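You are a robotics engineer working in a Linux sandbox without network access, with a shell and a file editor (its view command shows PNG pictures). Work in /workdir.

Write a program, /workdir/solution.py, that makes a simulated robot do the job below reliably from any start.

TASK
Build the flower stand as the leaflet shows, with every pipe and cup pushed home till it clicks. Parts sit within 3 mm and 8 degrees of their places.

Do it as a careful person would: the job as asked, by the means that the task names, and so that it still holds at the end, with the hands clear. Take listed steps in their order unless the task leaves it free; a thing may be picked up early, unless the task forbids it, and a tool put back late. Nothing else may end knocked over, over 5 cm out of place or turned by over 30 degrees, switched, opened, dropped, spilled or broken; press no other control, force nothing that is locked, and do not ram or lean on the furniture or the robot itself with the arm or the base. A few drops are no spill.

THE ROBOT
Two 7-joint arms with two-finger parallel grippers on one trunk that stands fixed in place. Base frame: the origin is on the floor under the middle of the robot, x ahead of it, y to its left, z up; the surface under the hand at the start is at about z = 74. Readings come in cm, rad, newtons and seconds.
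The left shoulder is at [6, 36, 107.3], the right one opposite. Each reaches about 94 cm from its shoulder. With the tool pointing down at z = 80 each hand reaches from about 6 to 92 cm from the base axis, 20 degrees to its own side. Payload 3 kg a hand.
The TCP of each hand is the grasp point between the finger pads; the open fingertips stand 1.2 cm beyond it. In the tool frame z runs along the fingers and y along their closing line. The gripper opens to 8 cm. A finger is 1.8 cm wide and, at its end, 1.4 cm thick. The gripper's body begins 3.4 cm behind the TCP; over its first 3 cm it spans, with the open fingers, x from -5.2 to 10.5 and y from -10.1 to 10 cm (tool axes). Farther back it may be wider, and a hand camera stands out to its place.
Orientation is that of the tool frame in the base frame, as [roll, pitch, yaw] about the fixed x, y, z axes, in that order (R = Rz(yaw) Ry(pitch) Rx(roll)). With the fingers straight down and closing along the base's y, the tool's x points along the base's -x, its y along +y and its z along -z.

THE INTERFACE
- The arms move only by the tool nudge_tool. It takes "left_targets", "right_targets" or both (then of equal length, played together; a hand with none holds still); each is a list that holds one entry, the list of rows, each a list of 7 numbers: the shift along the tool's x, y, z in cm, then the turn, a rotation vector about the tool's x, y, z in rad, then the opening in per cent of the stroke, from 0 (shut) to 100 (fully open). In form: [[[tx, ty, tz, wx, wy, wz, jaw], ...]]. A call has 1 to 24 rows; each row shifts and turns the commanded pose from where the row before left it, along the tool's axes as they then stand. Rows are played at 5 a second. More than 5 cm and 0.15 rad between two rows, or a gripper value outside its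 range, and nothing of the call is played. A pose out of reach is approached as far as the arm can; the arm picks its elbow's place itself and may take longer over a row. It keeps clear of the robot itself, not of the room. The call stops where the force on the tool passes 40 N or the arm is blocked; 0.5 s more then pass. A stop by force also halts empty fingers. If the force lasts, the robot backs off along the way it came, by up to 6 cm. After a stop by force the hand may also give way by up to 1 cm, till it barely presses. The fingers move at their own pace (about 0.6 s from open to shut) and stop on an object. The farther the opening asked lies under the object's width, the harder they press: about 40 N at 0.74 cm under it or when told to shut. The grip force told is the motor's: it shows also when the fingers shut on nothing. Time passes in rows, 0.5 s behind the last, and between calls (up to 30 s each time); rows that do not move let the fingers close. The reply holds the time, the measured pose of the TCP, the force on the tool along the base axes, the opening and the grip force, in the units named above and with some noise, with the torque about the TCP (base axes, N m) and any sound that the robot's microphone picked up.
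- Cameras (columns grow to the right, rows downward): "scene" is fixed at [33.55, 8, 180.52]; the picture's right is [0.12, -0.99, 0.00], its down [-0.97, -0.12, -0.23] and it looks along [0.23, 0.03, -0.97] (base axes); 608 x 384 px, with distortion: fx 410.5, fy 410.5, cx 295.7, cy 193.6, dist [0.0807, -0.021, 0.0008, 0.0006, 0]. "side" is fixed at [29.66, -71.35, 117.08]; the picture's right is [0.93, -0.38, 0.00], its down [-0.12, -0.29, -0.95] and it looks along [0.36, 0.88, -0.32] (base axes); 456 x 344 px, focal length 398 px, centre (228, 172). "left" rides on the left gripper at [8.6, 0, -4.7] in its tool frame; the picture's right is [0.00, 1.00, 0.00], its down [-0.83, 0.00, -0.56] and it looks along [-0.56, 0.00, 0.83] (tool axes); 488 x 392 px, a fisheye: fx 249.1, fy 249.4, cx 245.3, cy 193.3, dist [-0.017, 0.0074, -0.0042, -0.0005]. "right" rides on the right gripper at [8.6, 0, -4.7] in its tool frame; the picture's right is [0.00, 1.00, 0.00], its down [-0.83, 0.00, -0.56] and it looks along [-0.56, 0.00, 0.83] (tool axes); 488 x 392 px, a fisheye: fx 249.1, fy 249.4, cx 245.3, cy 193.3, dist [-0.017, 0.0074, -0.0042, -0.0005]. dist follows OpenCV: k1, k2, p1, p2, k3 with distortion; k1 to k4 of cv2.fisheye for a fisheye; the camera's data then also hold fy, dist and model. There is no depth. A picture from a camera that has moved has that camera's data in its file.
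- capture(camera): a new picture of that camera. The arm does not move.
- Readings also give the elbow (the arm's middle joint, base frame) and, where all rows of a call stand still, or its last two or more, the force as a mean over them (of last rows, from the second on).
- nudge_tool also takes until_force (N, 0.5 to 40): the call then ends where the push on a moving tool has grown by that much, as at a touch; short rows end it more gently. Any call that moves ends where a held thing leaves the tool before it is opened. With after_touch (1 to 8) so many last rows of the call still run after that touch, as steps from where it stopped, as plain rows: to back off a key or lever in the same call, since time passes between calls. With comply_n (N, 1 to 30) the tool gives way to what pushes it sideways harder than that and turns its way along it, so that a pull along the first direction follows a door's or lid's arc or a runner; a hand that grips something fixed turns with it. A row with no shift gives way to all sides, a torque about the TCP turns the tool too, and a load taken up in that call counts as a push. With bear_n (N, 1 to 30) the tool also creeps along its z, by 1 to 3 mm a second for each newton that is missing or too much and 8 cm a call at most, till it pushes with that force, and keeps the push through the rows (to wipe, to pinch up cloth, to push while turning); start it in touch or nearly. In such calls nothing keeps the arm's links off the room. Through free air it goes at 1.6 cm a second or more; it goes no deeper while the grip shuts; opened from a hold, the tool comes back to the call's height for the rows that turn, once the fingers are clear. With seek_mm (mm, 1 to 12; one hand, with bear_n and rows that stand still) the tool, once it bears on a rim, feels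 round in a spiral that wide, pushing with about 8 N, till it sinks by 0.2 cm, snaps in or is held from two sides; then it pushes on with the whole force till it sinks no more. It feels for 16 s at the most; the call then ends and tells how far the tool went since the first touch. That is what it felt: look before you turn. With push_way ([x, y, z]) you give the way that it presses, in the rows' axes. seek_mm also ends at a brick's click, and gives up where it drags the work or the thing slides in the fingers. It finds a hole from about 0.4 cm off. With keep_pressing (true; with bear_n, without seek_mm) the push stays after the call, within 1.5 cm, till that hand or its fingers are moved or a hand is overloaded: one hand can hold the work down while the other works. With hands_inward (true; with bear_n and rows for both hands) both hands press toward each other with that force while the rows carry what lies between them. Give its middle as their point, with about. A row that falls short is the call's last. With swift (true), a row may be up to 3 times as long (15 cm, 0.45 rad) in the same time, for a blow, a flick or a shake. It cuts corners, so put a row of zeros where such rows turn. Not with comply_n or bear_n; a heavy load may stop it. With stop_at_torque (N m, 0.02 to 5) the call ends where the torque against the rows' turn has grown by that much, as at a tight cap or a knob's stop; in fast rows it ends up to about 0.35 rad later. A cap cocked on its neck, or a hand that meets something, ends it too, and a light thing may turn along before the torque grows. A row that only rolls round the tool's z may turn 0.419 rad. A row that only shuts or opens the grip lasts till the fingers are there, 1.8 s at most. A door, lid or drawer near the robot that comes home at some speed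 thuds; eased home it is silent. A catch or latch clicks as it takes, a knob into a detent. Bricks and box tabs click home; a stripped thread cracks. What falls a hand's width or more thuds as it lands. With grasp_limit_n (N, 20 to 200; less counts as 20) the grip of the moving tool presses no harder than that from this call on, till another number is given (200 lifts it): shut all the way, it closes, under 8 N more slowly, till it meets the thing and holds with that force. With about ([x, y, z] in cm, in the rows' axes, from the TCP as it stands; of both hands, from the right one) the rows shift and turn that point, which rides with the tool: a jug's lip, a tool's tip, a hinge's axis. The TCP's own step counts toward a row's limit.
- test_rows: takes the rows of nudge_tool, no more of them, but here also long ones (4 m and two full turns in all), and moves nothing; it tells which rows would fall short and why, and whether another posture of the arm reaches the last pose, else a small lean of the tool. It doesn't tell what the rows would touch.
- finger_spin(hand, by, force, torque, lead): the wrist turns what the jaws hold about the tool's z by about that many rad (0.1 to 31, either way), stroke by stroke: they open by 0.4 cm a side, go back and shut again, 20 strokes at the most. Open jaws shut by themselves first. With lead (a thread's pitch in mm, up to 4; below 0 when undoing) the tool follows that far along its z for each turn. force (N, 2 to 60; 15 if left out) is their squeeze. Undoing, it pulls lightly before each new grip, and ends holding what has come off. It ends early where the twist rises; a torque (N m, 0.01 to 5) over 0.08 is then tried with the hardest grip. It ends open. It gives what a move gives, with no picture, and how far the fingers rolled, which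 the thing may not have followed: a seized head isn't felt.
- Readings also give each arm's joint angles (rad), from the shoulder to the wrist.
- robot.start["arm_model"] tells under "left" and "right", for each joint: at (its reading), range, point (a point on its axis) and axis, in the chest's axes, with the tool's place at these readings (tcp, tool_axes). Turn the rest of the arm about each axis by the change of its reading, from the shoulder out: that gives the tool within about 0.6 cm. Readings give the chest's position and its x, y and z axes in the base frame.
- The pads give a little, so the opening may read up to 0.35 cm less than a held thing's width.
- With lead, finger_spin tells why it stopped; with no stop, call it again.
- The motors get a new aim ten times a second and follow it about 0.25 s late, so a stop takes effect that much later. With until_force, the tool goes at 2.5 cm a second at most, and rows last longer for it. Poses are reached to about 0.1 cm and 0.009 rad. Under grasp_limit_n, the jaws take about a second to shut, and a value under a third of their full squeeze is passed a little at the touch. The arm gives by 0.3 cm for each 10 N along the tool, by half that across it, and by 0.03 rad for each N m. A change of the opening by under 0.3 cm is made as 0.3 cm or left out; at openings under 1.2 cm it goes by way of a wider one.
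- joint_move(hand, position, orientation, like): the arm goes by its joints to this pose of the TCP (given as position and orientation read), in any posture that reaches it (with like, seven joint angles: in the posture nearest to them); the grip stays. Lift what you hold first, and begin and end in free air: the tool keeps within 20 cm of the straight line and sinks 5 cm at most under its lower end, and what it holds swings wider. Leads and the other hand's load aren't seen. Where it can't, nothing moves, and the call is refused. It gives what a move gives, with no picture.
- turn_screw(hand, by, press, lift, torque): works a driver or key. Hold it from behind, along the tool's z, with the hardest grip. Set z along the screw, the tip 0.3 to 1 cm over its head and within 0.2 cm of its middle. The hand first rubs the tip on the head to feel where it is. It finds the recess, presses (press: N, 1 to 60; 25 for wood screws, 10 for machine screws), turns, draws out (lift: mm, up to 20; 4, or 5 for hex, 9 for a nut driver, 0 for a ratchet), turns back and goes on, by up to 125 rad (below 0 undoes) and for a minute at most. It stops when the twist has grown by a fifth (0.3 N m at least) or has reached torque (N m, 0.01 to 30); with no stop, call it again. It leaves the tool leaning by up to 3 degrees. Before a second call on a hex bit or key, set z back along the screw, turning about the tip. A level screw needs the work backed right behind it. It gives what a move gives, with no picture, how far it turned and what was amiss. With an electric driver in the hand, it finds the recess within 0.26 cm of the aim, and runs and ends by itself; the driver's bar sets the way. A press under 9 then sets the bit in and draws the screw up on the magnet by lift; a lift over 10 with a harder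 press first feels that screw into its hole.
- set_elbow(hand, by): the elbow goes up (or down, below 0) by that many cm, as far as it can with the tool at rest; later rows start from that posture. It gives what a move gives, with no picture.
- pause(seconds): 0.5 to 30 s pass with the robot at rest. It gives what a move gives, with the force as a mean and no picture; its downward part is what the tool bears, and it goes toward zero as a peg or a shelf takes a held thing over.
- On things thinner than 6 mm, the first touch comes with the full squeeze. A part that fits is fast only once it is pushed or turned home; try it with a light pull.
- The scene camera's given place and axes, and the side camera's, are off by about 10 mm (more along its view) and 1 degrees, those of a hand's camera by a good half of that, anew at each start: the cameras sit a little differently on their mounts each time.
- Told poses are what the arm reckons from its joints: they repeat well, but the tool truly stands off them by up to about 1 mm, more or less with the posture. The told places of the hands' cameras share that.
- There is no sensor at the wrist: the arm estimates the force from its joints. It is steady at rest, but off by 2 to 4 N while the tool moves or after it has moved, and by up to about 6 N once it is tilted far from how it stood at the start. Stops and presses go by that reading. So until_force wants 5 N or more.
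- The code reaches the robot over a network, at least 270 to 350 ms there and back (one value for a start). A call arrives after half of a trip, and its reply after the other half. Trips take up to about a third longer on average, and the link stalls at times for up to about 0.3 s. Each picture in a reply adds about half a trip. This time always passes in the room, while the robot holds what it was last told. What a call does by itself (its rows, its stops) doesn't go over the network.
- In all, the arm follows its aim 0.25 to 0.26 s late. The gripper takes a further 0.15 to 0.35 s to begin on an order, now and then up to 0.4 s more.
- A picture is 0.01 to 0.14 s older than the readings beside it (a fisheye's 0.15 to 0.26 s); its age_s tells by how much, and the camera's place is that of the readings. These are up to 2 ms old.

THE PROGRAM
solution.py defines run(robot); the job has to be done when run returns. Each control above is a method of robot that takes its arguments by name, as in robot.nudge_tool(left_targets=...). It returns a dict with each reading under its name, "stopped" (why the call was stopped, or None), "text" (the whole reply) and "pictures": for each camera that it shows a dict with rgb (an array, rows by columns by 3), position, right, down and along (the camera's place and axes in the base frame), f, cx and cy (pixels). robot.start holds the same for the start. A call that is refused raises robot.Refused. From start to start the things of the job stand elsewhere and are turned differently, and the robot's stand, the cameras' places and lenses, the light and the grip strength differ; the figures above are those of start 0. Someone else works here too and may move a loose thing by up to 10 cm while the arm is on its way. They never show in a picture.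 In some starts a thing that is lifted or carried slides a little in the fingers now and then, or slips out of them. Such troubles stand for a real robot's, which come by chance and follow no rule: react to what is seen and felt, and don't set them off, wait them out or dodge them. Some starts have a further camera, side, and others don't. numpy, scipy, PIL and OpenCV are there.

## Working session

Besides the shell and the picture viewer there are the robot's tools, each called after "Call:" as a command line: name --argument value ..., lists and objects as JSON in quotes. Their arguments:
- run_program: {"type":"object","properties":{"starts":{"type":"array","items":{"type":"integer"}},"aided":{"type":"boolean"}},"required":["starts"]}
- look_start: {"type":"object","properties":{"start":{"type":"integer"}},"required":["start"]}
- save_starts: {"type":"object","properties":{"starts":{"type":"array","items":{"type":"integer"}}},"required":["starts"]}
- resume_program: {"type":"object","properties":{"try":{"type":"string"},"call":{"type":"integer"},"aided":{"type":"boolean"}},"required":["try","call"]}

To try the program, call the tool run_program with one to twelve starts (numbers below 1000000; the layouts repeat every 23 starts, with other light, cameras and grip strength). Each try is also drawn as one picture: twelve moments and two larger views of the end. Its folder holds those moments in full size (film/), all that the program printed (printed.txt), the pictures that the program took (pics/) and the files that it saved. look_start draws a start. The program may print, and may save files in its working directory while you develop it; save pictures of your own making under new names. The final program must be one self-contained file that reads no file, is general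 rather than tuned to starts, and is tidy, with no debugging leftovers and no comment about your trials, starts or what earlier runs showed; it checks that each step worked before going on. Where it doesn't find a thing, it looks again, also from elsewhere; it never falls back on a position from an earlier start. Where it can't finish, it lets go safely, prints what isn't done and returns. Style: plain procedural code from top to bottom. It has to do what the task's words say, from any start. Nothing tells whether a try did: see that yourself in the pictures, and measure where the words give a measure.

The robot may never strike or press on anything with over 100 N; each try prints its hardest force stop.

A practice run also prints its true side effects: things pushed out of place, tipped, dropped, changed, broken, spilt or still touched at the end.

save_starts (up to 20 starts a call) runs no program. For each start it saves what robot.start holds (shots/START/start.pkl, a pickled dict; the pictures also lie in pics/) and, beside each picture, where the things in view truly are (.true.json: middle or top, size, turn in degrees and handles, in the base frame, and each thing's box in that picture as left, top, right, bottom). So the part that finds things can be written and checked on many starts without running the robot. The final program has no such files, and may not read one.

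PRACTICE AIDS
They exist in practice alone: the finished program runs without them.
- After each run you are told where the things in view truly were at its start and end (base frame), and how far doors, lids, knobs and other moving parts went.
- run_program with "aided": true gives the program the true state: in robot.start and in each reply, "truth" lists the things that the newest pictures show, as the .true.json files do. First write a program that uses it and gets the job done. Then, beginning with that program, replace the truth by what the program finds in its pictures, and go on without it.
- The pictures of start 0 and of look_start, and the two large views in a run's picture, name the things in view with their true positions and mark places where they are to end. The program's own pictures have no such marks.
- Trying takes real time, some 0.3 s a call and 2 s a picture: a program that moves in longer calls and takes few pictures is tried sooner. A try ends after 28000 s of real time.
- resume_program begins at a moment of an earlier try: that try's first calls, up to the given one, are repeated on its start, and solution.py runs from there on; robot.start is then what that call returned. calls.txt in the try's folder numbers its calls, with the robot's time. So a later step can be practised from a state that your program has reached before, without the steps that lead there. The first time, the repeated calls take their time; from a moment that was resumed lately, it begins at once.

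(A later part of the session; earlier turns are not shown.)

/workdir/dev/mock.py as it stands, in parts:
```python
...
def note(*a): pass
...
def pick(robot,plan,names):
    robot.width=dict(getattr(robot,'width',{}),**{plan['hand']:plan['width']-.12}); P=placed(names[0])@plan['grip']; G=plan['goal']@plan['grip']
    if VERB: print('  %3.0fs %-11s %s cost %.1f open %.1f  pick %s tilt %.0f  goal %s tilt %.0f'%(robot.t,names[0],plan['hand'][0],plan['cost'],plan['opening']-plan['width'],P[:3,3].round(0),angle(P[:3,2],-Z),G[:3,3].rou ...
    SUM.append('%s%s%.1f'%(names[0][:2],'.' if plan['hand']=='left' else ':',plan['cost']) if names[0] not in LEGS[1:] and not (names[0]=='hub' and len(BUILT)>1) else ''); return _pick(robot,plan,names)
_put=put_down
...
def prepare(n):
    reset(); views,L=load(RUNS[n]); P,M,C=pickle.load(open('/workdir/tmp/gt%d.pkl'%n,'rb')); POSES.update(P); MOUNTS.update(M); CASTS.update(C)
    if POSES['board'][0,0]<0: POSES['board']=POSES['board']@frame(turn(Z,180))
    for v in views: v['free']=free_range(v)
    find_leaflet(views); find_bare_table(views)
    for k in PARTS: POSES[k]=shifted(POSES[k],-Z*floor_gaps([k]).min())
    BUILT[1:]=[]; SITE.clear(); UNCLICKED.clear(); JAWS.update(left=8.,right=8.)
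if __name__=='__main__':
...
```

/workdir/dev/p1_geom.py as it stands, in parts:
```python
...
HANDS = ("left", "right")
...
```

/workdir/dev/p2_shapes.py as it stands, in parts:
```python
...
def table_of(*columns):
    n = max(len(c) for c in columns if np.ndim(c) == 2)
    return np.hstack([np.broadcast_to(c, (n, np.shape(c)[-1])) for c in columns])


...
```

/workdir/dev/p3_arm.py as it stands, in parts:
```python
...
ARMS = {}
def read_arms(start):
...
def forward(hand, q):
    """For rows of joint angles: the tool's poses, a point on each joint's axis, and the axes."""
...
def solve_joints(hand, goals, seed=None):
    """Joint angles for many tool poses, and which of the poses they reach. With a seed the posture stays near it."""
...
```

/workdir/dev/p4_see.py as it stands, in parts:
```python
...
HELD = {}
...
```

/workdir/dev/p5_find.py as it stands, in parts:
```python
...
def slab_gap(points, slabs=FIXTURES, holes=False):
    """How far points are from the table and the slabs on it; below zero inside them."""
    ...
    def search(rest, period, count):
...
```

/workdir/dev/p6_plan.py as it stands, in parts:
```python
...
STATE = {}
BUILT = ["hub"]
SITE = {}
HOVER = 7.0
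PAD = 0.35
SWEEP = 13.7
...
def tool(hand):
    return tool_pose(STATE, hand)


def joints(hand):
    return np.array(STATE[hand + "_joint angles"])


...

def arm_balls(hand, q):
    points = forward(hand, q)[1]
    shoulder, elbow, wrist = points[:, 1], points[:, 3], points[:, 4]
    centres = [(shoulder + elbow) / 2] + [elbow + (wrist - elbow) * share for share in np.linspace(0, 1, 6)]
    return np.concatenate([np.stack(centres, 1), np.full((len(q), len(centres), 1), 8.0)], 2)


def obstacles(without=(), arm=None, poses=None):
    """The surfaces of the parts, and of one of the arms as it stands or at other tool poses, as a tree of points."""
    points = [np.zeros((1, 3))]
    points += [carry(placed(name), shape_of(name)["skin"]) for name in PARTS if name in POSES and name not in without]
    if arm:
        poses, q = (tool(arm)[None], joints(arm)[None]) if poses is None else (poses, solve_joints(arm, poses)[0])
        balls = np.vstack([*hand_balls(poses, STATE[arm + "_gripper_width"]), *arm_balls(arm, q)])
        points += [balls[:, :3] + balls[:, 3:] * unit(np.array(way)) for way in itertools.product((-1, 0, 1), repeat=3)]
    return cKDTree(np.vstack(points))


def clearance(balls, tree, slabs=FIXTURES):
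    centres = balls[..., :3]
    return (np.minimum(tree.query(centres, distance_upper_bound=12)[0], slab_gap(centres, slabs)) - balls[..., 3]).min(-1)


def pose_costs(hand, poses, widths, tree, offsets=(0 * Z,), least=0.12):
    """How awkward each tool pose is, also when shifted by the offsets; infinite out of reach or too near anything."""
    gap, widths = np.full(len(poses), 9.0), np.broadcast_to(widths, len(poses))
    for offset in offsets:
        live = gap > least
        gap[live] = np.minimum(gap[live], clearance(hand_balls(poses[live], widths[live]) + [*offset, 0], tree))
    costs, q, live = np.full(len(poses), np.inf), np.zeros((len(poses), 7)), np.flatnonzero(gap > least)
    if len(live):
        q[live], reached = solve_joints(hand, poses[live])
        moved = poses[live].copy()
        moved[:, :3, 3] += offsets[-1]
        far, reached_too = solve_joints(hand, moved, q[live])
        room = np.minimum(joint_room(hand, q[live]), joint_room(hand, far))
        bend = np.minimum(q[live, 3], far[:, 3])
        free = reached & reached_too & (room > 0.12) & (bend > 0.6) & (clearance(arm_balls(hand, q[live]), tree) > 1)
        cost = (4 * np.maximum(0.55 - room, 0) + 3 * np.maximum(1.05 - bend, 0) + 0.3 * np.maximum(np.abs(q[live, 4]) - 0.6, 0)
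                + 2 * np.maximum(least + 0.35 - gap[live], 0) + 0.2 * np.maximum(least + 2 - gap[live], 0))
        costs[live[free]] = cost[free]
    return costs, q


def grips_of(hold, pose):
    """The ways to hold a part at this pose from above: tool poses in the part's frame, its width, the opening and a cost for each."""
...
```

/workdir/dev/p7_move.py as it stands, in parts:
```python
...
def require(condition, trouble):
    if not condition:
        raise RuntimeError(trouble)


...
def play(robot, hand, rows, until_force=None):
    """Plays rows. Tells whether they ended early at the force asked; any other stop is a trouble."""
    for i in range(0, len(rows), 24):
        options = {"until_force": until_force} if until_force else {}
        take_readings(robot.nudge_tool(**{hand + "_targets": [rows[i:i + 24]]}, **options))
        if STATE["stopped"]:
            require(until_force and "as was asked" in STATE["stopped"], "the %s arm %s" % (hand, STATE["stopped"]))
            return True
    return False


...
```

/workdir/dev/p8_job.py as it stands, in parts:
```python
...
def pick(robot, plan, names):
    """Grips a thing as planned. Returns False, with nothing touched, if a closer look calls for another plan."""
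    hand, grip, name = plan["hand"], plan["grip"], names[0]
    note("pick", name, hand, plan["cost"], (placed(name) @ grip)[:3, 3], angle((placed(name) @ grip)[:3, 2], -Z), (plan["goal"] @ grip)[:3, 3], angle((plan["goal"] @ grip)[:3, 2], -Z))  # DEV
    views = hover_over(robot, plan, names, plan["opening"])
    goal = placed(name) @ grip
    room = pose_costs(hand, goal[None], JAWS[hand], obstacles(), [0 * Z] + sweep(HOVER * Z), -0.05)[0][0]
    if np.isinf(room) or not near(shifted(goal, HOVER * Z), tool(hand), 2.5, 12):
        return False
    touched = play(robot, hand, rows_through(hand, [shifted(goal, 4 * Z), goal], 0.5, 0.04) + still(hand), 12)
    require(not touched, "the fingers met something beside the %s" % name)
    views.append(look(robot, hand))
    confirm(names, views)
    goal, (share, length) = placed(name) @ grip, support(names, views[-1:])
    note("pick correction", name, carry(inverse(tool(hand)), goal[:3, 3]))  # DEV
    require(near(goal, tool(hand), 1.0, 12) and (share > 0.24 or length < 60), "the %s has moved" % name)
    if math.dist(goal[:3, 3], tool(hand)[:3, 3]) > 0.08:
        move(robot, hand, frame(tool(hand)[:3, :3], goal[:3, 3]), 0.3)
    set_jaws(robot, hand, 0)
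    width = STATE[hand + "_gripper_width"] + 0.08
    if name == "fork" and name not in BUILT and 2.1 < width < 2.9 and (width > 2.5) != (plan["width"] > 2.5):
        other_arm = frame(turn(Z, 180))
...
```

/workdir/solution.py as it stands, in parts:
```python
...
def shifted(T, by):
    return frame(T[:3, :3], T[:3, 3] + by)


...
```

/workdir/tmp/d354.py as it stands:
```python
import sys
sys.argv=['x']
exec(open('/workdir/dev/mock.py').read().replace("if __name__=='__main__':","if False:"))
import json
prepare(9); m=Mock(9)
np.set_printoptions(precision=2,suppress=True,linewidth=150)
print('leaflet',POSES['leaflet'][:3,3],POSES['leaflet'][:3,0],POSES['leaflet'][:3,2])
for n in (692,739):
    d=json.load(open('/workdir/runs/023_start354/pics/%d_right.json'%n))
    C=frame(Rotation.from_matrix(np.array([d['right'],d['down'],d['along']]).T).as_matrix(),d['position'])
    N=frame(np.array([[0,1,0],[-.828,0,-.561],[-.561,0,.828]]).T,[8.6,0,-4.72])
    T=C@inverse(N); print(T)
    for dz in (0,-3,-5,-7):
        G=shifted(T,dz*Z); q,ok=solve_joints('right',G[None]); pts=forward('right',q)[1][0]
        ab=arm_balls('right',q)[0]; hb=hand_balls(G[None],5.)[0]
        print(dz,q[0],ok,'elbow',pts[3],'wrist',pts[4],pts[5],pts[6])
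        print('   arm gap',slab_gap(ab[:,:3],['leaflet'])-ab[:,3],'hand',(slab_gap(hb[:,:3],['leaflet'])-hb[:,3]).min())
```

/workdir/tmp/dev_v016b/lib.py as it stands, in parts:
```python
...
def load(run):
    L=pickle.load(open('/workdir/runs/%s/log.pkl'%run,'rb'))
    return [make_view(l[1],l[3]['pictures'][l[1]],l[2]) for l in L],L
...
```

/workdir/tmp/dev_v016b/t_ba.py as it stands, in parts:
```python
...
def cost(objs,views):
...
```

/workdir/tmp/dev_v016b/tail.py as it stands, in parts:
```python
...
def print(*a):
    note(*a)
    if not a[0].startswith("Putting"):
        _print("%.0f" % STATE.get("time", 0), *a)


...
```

View /workdir/tmp/a.png

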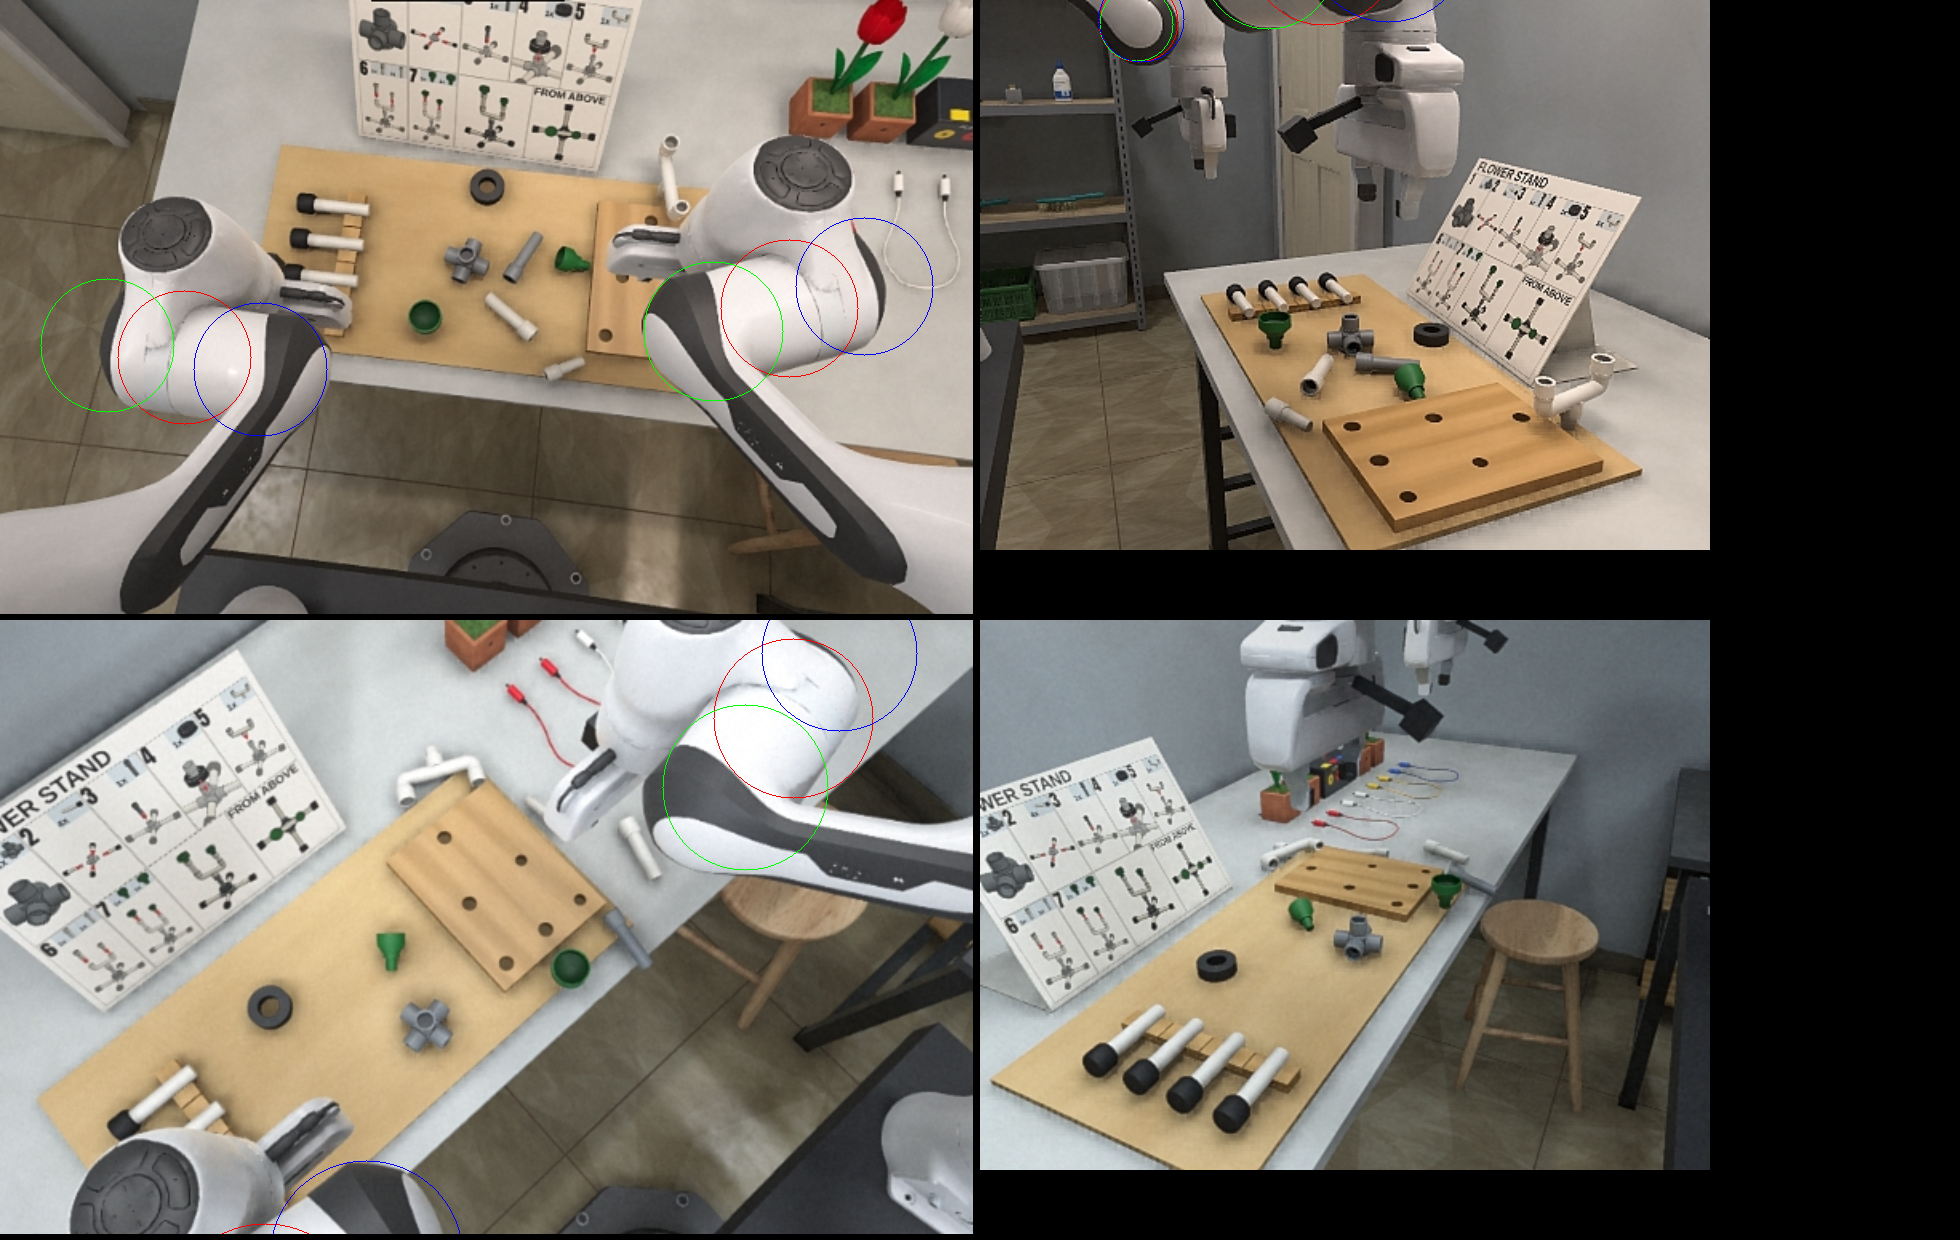

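```bash
cd /workdir; export OMP_NUM_THREADS=1; mkdir -p tmp/dev_v023; cp dev/p*.py tmp/dev_v023/; python3 - <<'E'
import re
p='dev/p6_plan.py'; s=open(p).read()
old=s[s.index("def arm_balls("):s.index("def obstacles(")]
new='''def arm_balls(hand, q):
    """Balls that cover the arm in each of many postures. Toward the wrist the forearm bulges to the robot's middle."""
    _, points, axes = forward(hand, q)
    shoulder, elbow, wrist = points[:, 1], points[:, 3], points[:, 4]
    ahead, inward = -np.sign(ARMS[hand]["points"][0, 1]) * axes[:, 4:6].transpose(1, 0, 2)
    balls = [((shoulder + elbow) / 2, 8.0)] + [(elbow + (wrist - elbow) * share, 8.0) for share in np.linspace(0, 1, 6)]
    balls += [(wrist + aside * inward - back * ahead, radius) for aside, back, radius in ((7.5, 0, 7.0), (9, 8, 5.0), (7, 15, 5.5))]
    return np.stack([table_of(centres, [radius]) for centres, radius in balls], 1)


'''
s=s.replace(old,new)
s=s.replace('''SITE = {}
HOVER''','''SITE = {}
STOPPED_AT = {hand: [] for hand in HANDS}
HOVER''')
s=s.replace('''        costs[live[free]] = cost[free]
    return costs, q
''','''        costs[live[free]] = cost[free]
    stops = sum((np.linalg.norm(poses[:, :3, 3] - past[:3, 3], axis=1) < 9) & ((poses[:, :3, :3] * past[:3, :3]).sum((1, 2)) > 2.75)
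                for past in STOPPED_AT[hand])
    return costs + np.where(stops < 3, 2.0 * stops, np.inf), q
''')
s=s.replace('''    """How awkward each tool pose is, also when shifted by the offsets; infinite out of reach or too near anything."""''',
'''    """How awkward each tool pose is, also when shifted by the offsets. It is infinite out of reach or too near anything,
    and grows each time that the arm has been stopped about there."""''')
open(p,'w').write(s)
p='dev/p7_move.py'; s=open(p).read()
s=s.replace('''            require(until_force and "as was asked" in STATE["stopped"], "the %s arm %s" % (hand, STATE["stopped"]))
            return True
''','''            if until_force and "as was asked" in STATE["stopped"]:
                return True
            STOPPED_AT[hand].append(tool(hand))
            raise RuntimeError("the %s arm %s" % (hand, STATE["stopped"]))
''')
open(p,'w').write(s)
E
grep -n "def table_of" -A6 dev/p*.py; grep -n "def reset" -A6 dev/lib.py; cat dev/build.sh; head -20 dev/lib.py; sed -n 283,300p dev/p6_plan.py >/dev/null; sed -n '/^def way_up/,/^    def gaps/p' dev/p6_plan.py
```

```text
dev/p2_shapes.py:57:def table_of(*columns):
dev/p2_shapes.py-58-    n = max(len(c) for c in columns if np.ndim(c) == 2)
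dev/p2_shapes.py-59-    return np.hstack([np.broadcast_to(c, (n, np.shape(c)[-1])) for c in columns])
dev/p2_shapes.py-60-
dev/p2_shapes.py-61-
dev/p2_shapes.py-62-def turned_shape(*pieces):
dev/p2_shapes.py-63-    """Flank and crease samples for outlines, a voxel solid for sight lines, and skin points for clearances."""
43:def reset():
44-    POSES.clear(); HELD.clear()
45-    for h in HANDS: MOUNTS[h]=NOMINAL_MOUNT.copy()
46-def true_of(s):
47-    T={}
48-    for t in truth(s):
49-        if t['name'] in NAME: T[NAME[t['name']]]=t
#!/bin/bash
# build.sh        -> development build with logging;  build.sh final -> clean build
cd /workdir/dev
if [ "$1" = final ]; then cat p[0-9]_*.py | grep -v '# DEV$' > ../solution.py; else cat p[0-9]_*.py tail.py > ../solution.py; fi
python3 -c "import ast;ast.parse(open('/workdir/solution.py').read())"; wc -l ../solution.py
import sys,pickle,json,glob,time,traceback

for f in sorted(glob.glob('/workdir/dev/p[0-9]_*.py')): exec(compile(open(f).read(),f,'exec'))
np.set_printoptions(precision=2,suppress=True,linewidth=170)
def load(run):
    L=pickle.load(open('/workdir/runs/%s/log.pkl'%run,'rb'))
    return [make_view(l[1],l[3]['pictures'][l[1]],l[2]) for l in L],L
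def virtual(view,target,up,size,px):
    c=camera_of(view)[:3,3]; a=unit(target-c); r=unit(np.cross(a,up)); d=np.cross(a,r)
    g=(np.arange(px)-(px-1)/2)*size/px
    im=sample(view['lens']['rgb'].astype(np.float32),project(view,target+g[None,:,None]*r+g[:,None,None]*d),cv2.INTER_CUBIC)
    def to(Q):
        Q=np.asarray(Q)-c; Q=Q/(Q@a)[:,None]*np.linalg.norm(target-c)
        return np.stack([Q@r,Q@d],-1)*px/size+(px-1)/2
    return np.clip(im,0,255).astype(np.uint8),to
def tile(out,fn,cols):
    while len(out)%cols: out.append(out[0]*0)
    cv2.imwrite(fn,np.vstack([np.hstack(out[i:i+cols]) for i in range(0,len(out),cols)])[...,::-1])
def closeup(v,nm,size,px=400,gain=1.3):
    P,N=visible_edges(v,nm); T=pose_in(v,nm); c=carry(T,shape_of(nm)['creases'][:,:3]); P=carry(T,P)
def way_up(hand):
    """Tool poses that lift a load off its place: from near the table's edge slantwise in over the table, where there is room."""
    start, load = tool(hand), load_of(hand)
    inward = POSES["board"][:3, 0] * short_of_inside(carry(placed(load[0]), middle_of(load[0])))
    tree = obstacles(load, other(hand))
    for straight, share in itertools.product((1.2, 2.4, 3.6), (1, 0.6)) if np.linalg.norm(inward) > 4 else ():
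        way = np.array([shifted(start, straight * Z + t * (share * inward + (HOVER - straight) * Z)) for t in np.linspace(0, 1, 10)])
        q, reached = solve_joints(hand, way, joints(hand))
        gaps = clearance(hand_balls(way, STATE[hand + "_gripper_width"], load), tree)
        if reached.all() and joint_room(hand, q).min() > 0.12 and q[:, 3].min() > 0.6 and (gaps > np.linspace(0.3, 1.5, 10)).all():
            return [way[0], way[-1]]
    return [shifted(start, HOVER * Z)]


def find_way(hand, goal, q_goal, width):
    """Tool poses along clear ways to the goal, best first: straight out, across with the joints turning evenly, straight in."""
    load, start = load_of(hand), tool(hand)
    tree, tight = obstacles(load, other(hand)), []

    def gaps(poses, q):
```

```bash
cd /workdir; export OMP_NUM_THREADS=1; cat dev/tail.py | head -50; ls runs/019_start253; head -c 1200 runs/019_start253/moves.txt; (python3 dev/mock.py 0 1 2 3 4 5 6 7 8 9 10 > tmp/m24a.txt 2>&1 &) ; (python3 dev/mock.py 11 12 13 14 15 16 17 18 19 20 21 22 > tmp/m24b.txt 2>&1 &)
```

```text
import pickle, traceback, time as _time
MOST_SETBACKS = 5
_LOG, _run, _look, _NOTES = [], run, look, open("notes.txt", "w", buffering=1)
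np.set_printoptions(precision=2, suppress=True, linewidth=200)
_print = print


def note(*a):
    _print("%4.0f v%d" % (STATE.get("time", 0), len(_LOG) - 1), *[x if isinstance(x, str) else np.round(x, 2) for x in a], file=_NOTES)


def print(*a):
    note(*a)
    if not a[0].startswith("Putting"):
        _print("%.0f" % STATE.get("time", 0), *a)


def look(robot, hand):
    reply = robot.capture(camera=hand)
    picture = reply["pictures"][hand]
    _LOG.append(dict(hand=hand, state={k: v for k, v in STATE.items() if k not in ("pictures", "arm_model", "truth")}, truth=reply.get("truth"),
                     picture=dict(picture, rgb=cv2.imencode(".png", picture["rgb"])[1]), poses=dict(POSES), held=dict(HELD), mounts=dict(MOUNTS),
                     casts=dict(CASTS), built=list(BUILT), site=dict(SITE)))
    with open("views.pkl", "ab") as f:
        pickle.dump(_LOG[-1], f)
    _LOG[-1] = None
    return make_view(hand, picture, STATE)


class _Proxy:
    def __init__(self, robot):
        self.robot, self.start, self.Refused = robot, robot.start, robot.Refused

    def __getattr__(self, name):
        def call(**kw):
            reply = getattr(self.robot, name)(**kw)
            extra = [l for l in reply.get("text", "").split("\n") if not l.startswith(("time", "left_", "right_", "chest")) and "allow a turn" not in l
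                     and "as was asked" not in l and "every row is in reach" not in l]
            if name != "capture" and extra:
                note("  TEXT", name, " | ".join(extra)[:400])
            if name == "nudge_tool":
                h = "left" if "left_targets" in kw else "right"
                _CALLS.write("%.1f %s rows %d uf %s %s p %s F %s w %s q %s\n" % (reply["time"], h[0], len(kw[h + "_targets"][0]), kw.get("until_force"), "STOP" if reply["stopped"] else "",
                             reply[h + "_position"], reply[h + "_ft_force"], reply[h + "_gripper_width"], np.round(reply[h + "_joint angles"], 2)))
            return reply
        return call


calls.txt
film
film.png
moves.txt
notes.txt
pics
printed.txt
solution.py
start.pkl
views.pkl
2.2 r rows 5 uf None  p [55.51, -23.46, 110.53] F [0.5, -0.8, 0.6] w 7.99 q [0.22 0.01 0.02 1.92 0.02 1.45 0.07]
4.8 l rows 4 uf None  p [55.48, 23.43, 110.57] F [-0.4, 0.7, -0.2] w 7.99 q [0.08 0.01 0.16 1.92 0.02 1.45 0.08]
10.1 l rows 12 uf None  p [42.09, 56.06, 103.93] F [-0.5, -0.2, -1.0] w 7.99 q [-0.28 -0.38 -0.22  2.55 -0.09  0.96 -0.09]
13.2 r rows 9 uf None  p [52.61, -0.11, 97.09] F [-0.4, -1.4, 1.8] w 7.99 q [ 0.46  0.36  0.21  1.81 -0.03  1.21  0.22]
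16.2 r rows 6 uf None  p [67.0, -1.06, 96.02] F [1.1, -1.1, 1.1] w 7.99 q [ 0.41  0.63  0.14  1.43 -0.08  1.16  0.2 ]
19.3 r rows 6 uf None  p [70.21, -17.06, 97.31] F [0.5, -0.4, 0.1] w 7.99 q [ 0.23  0.62  0.07  1.39 -0.01  1.38  0.1 ]
22.8 r rows 7 uf None  p [52.45, -17.33, 97.17] F [0.1, -1.0, 1.1] w 7.99 q [0.26 0.12 0.12 2.15 0.01 1.11 0.11]
26.0 r rows 7 uf None  p [52.29, -35.29, 97.18] F [-0.5, -0.1, 2.7] w 7.99 q [ 0.07  0.01 -0.06  2.29 -0.    1.09  0.  ]
29.2 r rows 7 uf None  p [70.21, -35.19, 97.23] F [-0.8, -1.5, 0.2] w 7.99 q [ 0.05  0.52 -0.05  1.54  0.03  1.32 -0.02]
33.5 r rows 12 uf None  p [42.0, -55.93, 104.03] F [1.0, -1.4, 1.3] w 7.99 q [-0.24 -0.39 -0.26  2.55 -0.12  0.97 -0.06]
36.1 l rows 6 uf 
```

```bash
cd /workdir; export OMP_NUM_THREADS=1; cat > tmp/post.py <<'E'
exec(open('/workdir/dev/lib.py').read())
import re
D=[];E=[];W=[]
for r in sorted(glob.glob('/workdir/runs/019_start*'))+sorted(glob.glob('/workdir/runs/017_start*')):
    s=pickle.load(open('/workdir/shots/0/start.pkl','rb')); read_arms(s)
    Q={'l':[],'r':[]}
    for l in open(r+'/moves.txt'):
        m=re.search(r'^\S+ ([lr]) .* q \[(.*)\]',l)
        if m: Q[m[1]].append(np.array(m[2].split(),float))
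    for h in HANDS:
        q=np.array(Q[h[0]]); T=forward(h,q)[0]; q2,ok=solve_joints(h,T); a=arm_balls(h,q)[ok]; b=arm_balls(h,q2)[ok]
        low=T[ok][:,2,3]<90
        D+=list(np.linalg.norm(a-b,axis=2)[low]); E+=list((a-b)[low][:,:,2])
D=np.array(D);E=np.array(E); print(len(D))
for p in (50,90,99,100): print(p,np.percentile(D,p,axis=0))
for p in (0,1,10): print('z',p,np.percentile(E,p,axis=0))
E
python3 tmp/post.py
```

```text
4342
50 [1.54 3.07 2.64 2.19 1.76 1.33 0.94 1.23 1.66 2.06]
90 [4.15 8.29 7.1  5.96 4.85 3.78 2.85 3.75 5.47 6.51]
99 [ 7.39 14.78 12.61 10.45  8.97  7.84  6.15  8.08 12.22 13.15]
100 [17.71 35.43 28.78 22.18 15.72 12.59 13.8  18.13 21.5  21.52]
z 0 [ -9.21 -18.42 -14.75 -11.07  -7.39  -5.54  -5.18  -4.65  -5.4   -8.88]
z 1 [-2.99 -5.98 -5.32 -4.6  -3.87 -2.93 -2.18 -1.78 -3.01 -4.05]
z 10 [-0.76 -1.52 -1.27 -1.03 -0.8  -0.59 -0.39 -0.55 -0.91 -1.14]
```

```bash
cd /workdir; sleep 500; cat tmp/m24a.txt tmp/m24b.txt | grep -v "edge:" | cut -c1-260
```

```text
0 cpu 58 robot 722 calls 241 site [-0. -0.] 90 | wi:1.5 > na:2.3 > up.4.3 > lo.3.0 > ri.3.6 > hu.0.3 > hu:0.9 le.0.7 up:0.9 ri.1.6 fo:0.6 fo.0.5 lo.1.0 sh:0.7 wi.0.3 na:1.3 
1 cpu 44 robot 635 calls 215 site [4. 0.] 90 | up:3.5 > ri.3.4 > hu.0.3 > hu:0.9 le.0.7 up:1.6 ri.1.6 fo:0.3 fo.0.5 lo:2.6 > lo:0.9 sh:1.2 wi:0.4 na:1.1 
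2 cpu 38 robot 702 calls 234 site [-4.  5.] 60 | lo.4.4 > up:5.6 > fo:5.9 > hu.0.4 > hu:0.9 le.0.8 up:1.9 ri.2.3 fo:3.0 fo.0.5 lo.1.8 sh:4.0 wi:0.4 na:3.6 > na:1.3 
3 cpu 32 robot 631 calls 213 site [ 0. -0.] 90 | na.1.3 > ri.3.4 > hu.0.3 > hu:0.9 le.0.6 up.0.7 ri.1.6 fo:1.8 fo.0.5 lo:0.8 sh:3.8 wi.0.4 na:0.5 
4 cpu 45 robot 669 calls 228 site [-0.  0.] 90 | wi:1.2 > na:2.1 > fo.3.7 > ri.3.6 > hu.0.3 > hu:0.9 le.1.0 up:3.1 ri:1.6 fo.1.3 fo.0.5 lo:1.0 sh:2.2 wi:0.4 na:0.8 
5 cpu 37 robot 653 calls 218 site [2. 2.] 90 | up.2.6 > fo:2.9 > sh:2.6 > hu:0.3 > hu:0.9 le.1.0 up.0.9 ri.2.0 fo:1.5 fo.0.5 lo:1.2 sh:1.5 wi:0.4 na.1.8 
6 cpu 44 robot 632 calls 214 site [4. 5.] 60 | wi.1.2 > hu:0.3 > hu:0.9 le.0.8 up.1.1 ri.1.5 fo:2.5 fo.0.5 lo:5.0 > lo:0.8 sh:2.4 wi.0.4 na:1.5 
7 cpu 47 robot 627 calls 211 site [2. 2.] 90 | up:2.1 > ri:3.3 > hu.0.3 > hu:0.9 le.1.0 up:1.0 ri:1.5 fo:1.5 fo.0.5 lo:2.3 sh:1.7 wi:0.4 na.1.3 
8 cpu 52 robot 682 calls 229 site [2. 1.] 90 | wi:1.3 > fo:3.6 > ri.3.3 > hu:0.3 > hu:0.9 le.0.7 up:2.1 ri.1.6 fo:1.4 fo.0.5 lo:1.7 sh.4.8 > sh.1.4 wi.0.3 na:0.6 
9 cpu 60 robot 690 calls 233 site [-2.  4.] 60 | ri:3.1 > hu.0.3 > hu:0.9 le.1.6 up:1.0 ri.1.6 fo:0.3 fo:0.5 wi:2.8 > lo:2.5 na:3.6 > [Pushing the short riser into the open.] shove [-0.  1.  0.] 1.8 3.9 sh.1.6 wi:0.4 na:1.7 
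10 cpu 50 robot 662 calls 224 site [2. 3.] 90 | wi.0.9 > up:2.7 > ri.3.7 > hu:0.3 > hu:0.9 le.0.8 up:1.2 ri.1.6 fo:1.2 fo.0.5 lo:1.7 sh:1.2 wi.0.3 na:0.9 
11 cpu 40 robot 704 calls 235 site [-4.  3.] 90 | up:3.8 > lo.4.2 > sh:2.3 > hu.0.3 > hu:0.9 le.0.6 up:2.6 ri.4.1 fo:6.3 > fo:3.5 fo.0.5 lo.1.8 sh:0.9 wi:0.6 na:2.6 
12 cpu 48 robot 642 calls 219 site [4. 1.] 90 | na.1.8 > up.2.7 > ri:3.6 > hu:0.4 > hu:0.9 le.1.6 up:0.9 ri:1.6 fo:0.3 fo:0.5 lo:0.9 sh:1.5 wi.0.4 na:0.7 
13 cpu 45 robot 705 calls 233 site [-4.  1.] 90 | wi:1.0 > up.3.3 > lo:3.9 > hu.0.3 > hu:0.9 le.0.7 up.0.8 ri.1.6 fo:5.7 > fo.1.6 fo.0.5 lo:2.1 sh:2.5 wi:0.3 na.1.6 
14 cpu 35 robot 581 calls 196 site [4. 4.] 60 | ri.3.4 > hu:0.3 > hu:0.9 le.1.0 up:0.8 ri.1.6 fo:0.4 fo.0.5 lo.1.8 sh.1.3 wi:0.5 na:0.8 
15 cpu 38 robot 652 calls 219 site [-4.  5.] 60 | na:1.4 > up:3.2 > ri:4.0 > hu.0.3 > hu:0.9 le.0.7 up:1.8 ri:1.6 fo:0.3 fo.0.5 lo:1.0 sh.2.2 wi:1.3 na:0.5 
16 cpu 42 robot 596 calls 204 site [4. 2.] 90 | ri:3.0 > hu:0.3 > hu:0.9 le.0.7 up:0.9 ri:1.6 fo:0.3 fo.0.5 lo.2.3 [Pushing the short riser into the open.] shove [-0.  1.  0.] 1.8 3.8 sh:1.4 wi.0.4 na:0.6 
17 cpu 56 robot 703 calls 237 site [-0.  1.] 90 | na:1.7 > sh.3.1 > ri.4.3 > hu.0.3 > hu:0.9 le.0.7 up:1.4 ri.1.6 fo:6.7 > fo:3.3 fo:0.5 wi:1.3 > lo:3.6 sh.1.1 wi.0.4 na:0.5 
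18 cpu 40 robot 623 calls 209 site [-4.  1.] 90 | na:1.8 > ri.5.1 > hu:0.3 > hu:1.1 le.0.6 up:2.3 ri.1.6 fo:5.0 fo.0.5 lo:1.9 sh:0.9 wi:0.4 na:1.7 
19 cpu 46 robot 591 calls 200 site [-0.  1.] 90 | ri:3.5 > hu.0.3 > hu:0.9 le.0.8 up:0.8 ri.1.6 fo:0.3 fo:0.5 lo:1.2 sh:3.6 wi.0.4 na.1.5 
20 cpu 44 robot 634 calls 214 site [2. 1.] 90 | wi:1.0 > up:2.5 > hu.0.3 > hu:0.9 le.1.6 up:1.2 ri.1.3 fo:0.3 fo.0.5 lo.1.6 sh.2.2 wi:0.4 na:1.2 
21 cpu 46 robot 685 calls 234 site [-4.  5.] 60 | wi:1.1 > na:3.0 > lo.4.1 > hu.0.5 > hu:0.9 le.0.7 up:3.6 ri.1.4 fo.4.7 > fo.1.8 fo.0.5 lo.1.8 sh:1.8 wi.0.4 na:0.6 
```

```bash
cd /workdir; export OMP_NUM_THREADS=1; tail -2 tmp/m24b.txt | cut -c1-250; python3 - <<'E'
p='dev/p6_plan.py'; s=open(p).read()
s=s.replace('''    centres = balls[..., :3]
    return (np.minimum(tree.query(centres, distance_upper_bound=12)[0], slab_gap(centres, slabs)) - balls[..., 3]).min(-1)
''','''    centres, radii = balls[..., :3], balls[..., 3]
    gaps = tree.query(centres, distance_upper_bound=radii.max(initial=0) + 6)[0]
    return (np.minimum(gaps, slab_gap(centres, slabs)) - radii).min(-1)
''')
s=s.replace('''        bend = np.minimum(q[live, 3], far[:, 3])
        free = reached & reached_too & (room > 0.12) & (bend > 0.6) & (clearance(arm_balls(hand, q[live]), tree) > 1)
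''','''        bend, arm_gap = np.minimum(q[live, 3], far[:, 3]), clearance(arm_balls(hand, q[live]), tree)
        free = reached & reached_too & (room > 0.12) & (bend > 0.6) & (arm_gap > 1)
''')
s=s.replace('''                + 2 * np.maximum(least + 0.35 - gap[live], 0) + 0.2 * np.maximum(least + 2 - gap[live], 0))
''','''                + 2 * np.maximum(least + 0.35 - gap[live], 0) + 0.2 * np.maximum(least + 2 - gap[live], 0)
                + 0.4 * np.maximum(5 - arm_gap, 0))
''')
open(p,'w').write(s)
p='dev/p8_job.py'; s=open(p).read()
s=s.replace('''        return False
    touched = play(''','''        return False
    if clearance(arm_balls(hand, solve_joints(hand, goal[None], joints(hand))[0]), obstacles())[0] < -0.5:
        STOPPED_AT[hand].append(goal)
        note("arm too near", name)  # DEV
        return False
    touched = play(''')
open(p,'w').write(s)
p='dev/mock.py'; s=open(p).read()
s=s.replace("    SUM.append('%s%s%.1f'%(names[0][:2]","    ag=[clearance(arm_balls(plan['hand'],solve_joints(plan['hand'],t[None])[0]),obstacles(arm='right' if 'hub' in HELD else None))[0] for t in (P,G)]\n    if min(ag)<5: SUM.append('(arm %.0f %.0f)'%(min(ag[0],9),min(ag[1],9)))\n    SUM.append('%s%s%.1f'%(names[0][:2]")
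s=s.replace("BUILT[1:]=[]; SITE.clear();","BUILT[1:]=[]; [v.clear() for v in STOPPED_AT.values()]; SITE.clear();")
open(p,'w').write(s)
E
(python3 dev/mock.py 0 1 2 3 4 5 6 7 8 9 10 > tmp/m25a.txt 2>&1 &) ; timeout 570 python3 dev/mock.py 11 12 13 14 15 16 17 18 19 20 21 22 > tmp/m25b.txt 2>&1;  cat tmp/m25a.txt tmp/m25b.txt | grep -v "edge:" | cut -c1-300
```

```text
22 cpu 51 robot 677 calls 230 site [-4.  5.] 60 | wi:0.9 > ri:3.3 > hu.0.3 > hu:0.9 le.1.0 [Pushing the upright into the open.] shove [ 0. -1.  0.] 3.5 4.9 up:6.1 > up.1.0 ri:1.5 fo:3.2 fo.0.5 lo:1.0 sh:2.6 wi:0.4 na:0.5 
     edge: leg 1 from 6 to 17 least 6 at6 6 top 86; upright from 3 to 12 least 3 at6 8 top 88; narrow cup from 2 to 11 least 2 at6 8 top 112
0 cpu 59 robot 721 calls 241 site [-0. -0.] 90 | wi:1.5 > na:2.9 > up.4.3 > lo.3.0 > ri.3.6 > hu.0.3 > hu:0.9 (arm 9 5) le.0.7 up:0.9 ri.1.6 fo:0.6 fo.0.5 lo.1.0 sh:0.7 wi.0.3 na:1.3 
1 cpu 50 robot 637 calls 215 site [4. 0.] 90 | up:3.5 > ri.3.4 > hu.0.3 > hu:0.9 le.1.3 (arm 9 4) (arm 9 5) up:1.6 ri.1.6 fo:0.3 fo.0.5 lo:2.6 > lo:0.9 sh:1.2 wi:0.4 na:1.1 
2 cpu 44 robot 701 calls 234 site [-4.  5.] 60 | lo.4.4 > up:5.6 > fo:5.9 > hu.0.4 > hu:0.9 le.0.8 up:1.9 ri.2.4 fo:3.0 fo.0.5 lo.1.8 sh:4.0 wi:0.4 na:3.6 > na:1.3 
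3 cpu 38 robot 631 calls 213 site [ 0. -0.] 90 | na.1.3 > ri.3.4 > hu.0.3 > hu:0.9 (arm 9 4) le.1.1 (arm 9 4) (arm 9 5) up.0.7 ri.1.6 (arm 4 9) fo:2.3 fo.0.5 lo:0.8 sh:3.8 wi.0.4 na:0.5 
4 cpu 51 robot 668 calls 228 site [-0.  0.] 90 | wi:1.2 > na:2.1 > fo.3.7 > ri.3.6 > hu.0.3 > hu:0.9 le.1.4 up:3.1 ri:1.6 fo.1.3 fo.0.5 lo:1.0 sh:2.2 wi:0.4 na:0.8 
5 cpu 40 robot 653 calls 218 site [2. 2.] 90 | up.2.6 > fo:2.9 > sh:2.6 > hu:0.3 > hu:0.9 (arm 9 3) le.1.6 up.0.9 ri.2.0 fo:1.5 fo.0.5 lo:1.2 sh:1.5 wi:0.4 na.1.9 
6 cpu 40 robot 632 calls 214 site [4. 5.] 60 | wi.1.2 > hu:0.3 > hu:0.9 le.0.8 up.1.1 (arm 5 6) ri.1.5 (arm 4 9) fo:2.8 fo.0.5 lo:5.0 > lo:0.8 sh:2.4 wi.0.4 na:1.5 
7 cpu 45 robot 627 calls 211 site [2. 2.] 90 | up:2.1 > ri:3.3 > hu.0.3 > hu:0.9 (arm 9 4) le.1.6 up:1.0 ri:1.5 fo:1.5 fo.0.5 lo:2.3 sh:1.7 wi:0.4 na.1.3 
8 cpu 51 robot 676 calls 230 site [2. 1.] 90 | wi:1.3 > fo.3.9 > ri.3.2 > hu:0.3 > hu:0.9 le.0.7 up:2.1 ri.1.6 fo.1.5 fo.0.5 lo:1.7 sh.4.8 > sh.1.2 wi.0.4 (arm 9 5) na:0.8 
9 cpu 59 robot 694 calls 233 site [-2.  4.] 60 | ri:3.2 > hu.0.3 > hu:0.9 (arm 9 5) le.1.8 (arm 9 5) (arm 9 5) (arm 9 5) up:1.0 ri:1.8 fo:0.3 fo:0.5 wi:2.9 > lo:2.5 na:4.5 > [Pushing the short riser into the open.] shove [-0.  1.  0.] 1.8 3.9 sh.1.6 wi:0.4 (arm 4 9) na:2.1 
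10 cpu 48 robot 662 calls 224 site [2. 3.] 90 | wi.0.9 > up:2.7 > ri.3.7 > hu:0.3 > hu:0.9 le.0.8 up:1.2 ri.1.6 fo:2.3 fo.0.5 lo:1.7 sh:1.2 wi.0.3 na:0.9 
11 cpu 40 robot 704 calls 235 site [-4.  3.] 90 | up:3.8 > lo.4.2 > sh:2.3 > hu.0.3 > hu:0.9 le.1.3 (arm 9 4) (arm 9 4) up:2.6 (arm 4 9) ri.4.4 fo:6.3 > fo:3.5 fo.0.5 lo.1.8 sh:0.9 wi:0.6 na:2.6 
12 cpu 55 robot 642 calls 219 site [4. 1.] 90 | na.1.8 > up.2.7 > ri:3.6 > hu:0.4 > hu:0.9 le.2.0 (arm 9 5) up:0.9 ri:1.6 fo:0.3 fo:0.5 lo:0.9 sh:1.5 wi.0.4 na:0.7 
13 cpu 52 robot 704 calls 233 site [-4.  1.] 90 | wi:1.0 > up.3.3 > lo:4.3 > hu.0.3 > hu:0.9 le.1.5 (arm 9 4) up.0.8 ri.1.9 fo:5.7 > fo.1.6 fo.0.5 (arm 4 9) lo:2.5 sh:2.5 wi:0.3 na.1.6 
14 cpu 42 robot 581 calls 196 site [4. 4.] 60 | ri.3.4 > hu:0.3 > hu:0.9 le.1.0 up:0.8 ri.1.6 fo:0.4 fo.0.5 lo.1.8 sh.1.3 wi:0.5 na:0.8 
15 cpu 45 robot 653 calls 219 site [-4.  5.] 60 | na:1.8 > up:3.2 > (arm 4 9) ri:4.4 > hu.0.3 > hu:0.9 le.0.7 up:1.8 ri:1.6 fo:0.3 fo.0.5 lo:1.0 (arm 7 3) sh.3.1 wi:1.3 na:0.7 
16 cpu 46 robot 592 calls 202 site [4. 2.] 90 | ri:3.1 > hu:0.3 > hu:0.9 (arm 9 4) le.1.0 up:0.9 ri:1.6 fo:0.3 fo.0.5 lo.2.3 [Pushing the short riser into the open.] shove [-0.  1.  0.] 1.8 3.8 (arm 2 9) sh:2.5 wi.0.4 na:0.6 
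17 cpu 54 robot 703 calls 236 site [-0.  1.] 90 | na:1.7 > sh.3.1 > ri.4.3 > hu.0.3 > hu:0.9 le.1.4 (arm 9 4) (arm 9 4) up:1.4 ri.1.6 (arm 4 4) fo:7.5 > fo:3.3 fo:0.5 wi:1.3 > lo:3.6 sh.1.1 wi.0.4 na:0.5 
18 cpu 39 robot 623 calls 209 site [-4.  1.] 90 | na:2.0 > (arm 4 9) ri.5.5 > hu:0.3 > hu:1.1 (arm 9 4) le.0.8 (arm 9 5) up:2.3 ri.1.6 (arm 5 9) fo:5.1 fo.0.5 lo:1.9 sh:0.9 wi:0.4 (arm 3 9) na:2.3 
19 cpu 46 robot 591 calls 200 site [-0.  1.] 90 | ri:3.5 > hu.0.3 > hu:0.9 (arm 9 4) le.1.2 (arm 9 5) up:0.8 ri.1.6 fo:0.3 fo:0.5 lo:1.2 sh:3.6 wi.0.4 na.1.5 
20 cpu 46 robot 633 calls 213 site [2. 1.] 90 | wi:1.0 > up:2.5 > hu.0.3 > hu:0.9 (arm 9 5) le.1.8 (arm 9 5) up:1.2 ri.1.3 fo:0.3 fo.0.5 lo.1.9 sh.2.5 wi:0.4 na:1.2 
21 cpu 47 robot 710 calls 238 site [-4.  5.] 60 | wi:1.1 > na:3.4 > lo.4.1 > hu.0.5 > hu:0.9 (arm 9 5) le.0.7 (arm 9 5) (arm 9 5) (arm 9 5) up:3.6 ri.1.6 (arm 5 5) fo:5.2 > fo:0.9 fo.0.5 lo.1.8 sh:1.9 wi.0.3 na:0.6 
```

```bash
cd /workdir; export OMP_NUM_THREADS=1; cat >> tmp/d354.py <<'E'
top=np.array([58.7,5.7,99.1])
for dz in (0,-3,-5,-7):
    q,ok=solve_joints('right',shifted(T,dz*Z)[None]); ab=arm_balls('right',q)[0]
    print(dz,np.linalg.norm(ab[:,:3]-top,axis=1)-ab[:,3]-1.15)
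E
python3 tmp/d354.py | tail -4; dev/build.sh final; python3 tmp/unused.py; awk 'length>135' solution.py | wc -l; cp solution.py tmp/final_v024.py
```

```text
0 [44.4  31.89 24.59 17.61 11.27  6.38  4.59 -0.3   5.2  11.24]
-3 [44.01 30.84 23.47 16.38  9.9   4.9   3.32 -2.44  2.83  9.26]
-5 [43.74 30.12 22.72 15.6   9.09  4.13  2.83 -3.32  1.38  8.02]
-7 [43.47 29.4  22.   14.88  8.4   3.57  2.65 -3.47  0.12  6.86]
1995 ../solution.py
unused top ['run']
table_of UNDEFINED {'columns'}
turned_shape UNDEFINED {'pieces'}
corners UNDEFINED {'sections'}
lines 1996 >140 0 >120 94 max 135
no docstring: []
0
```

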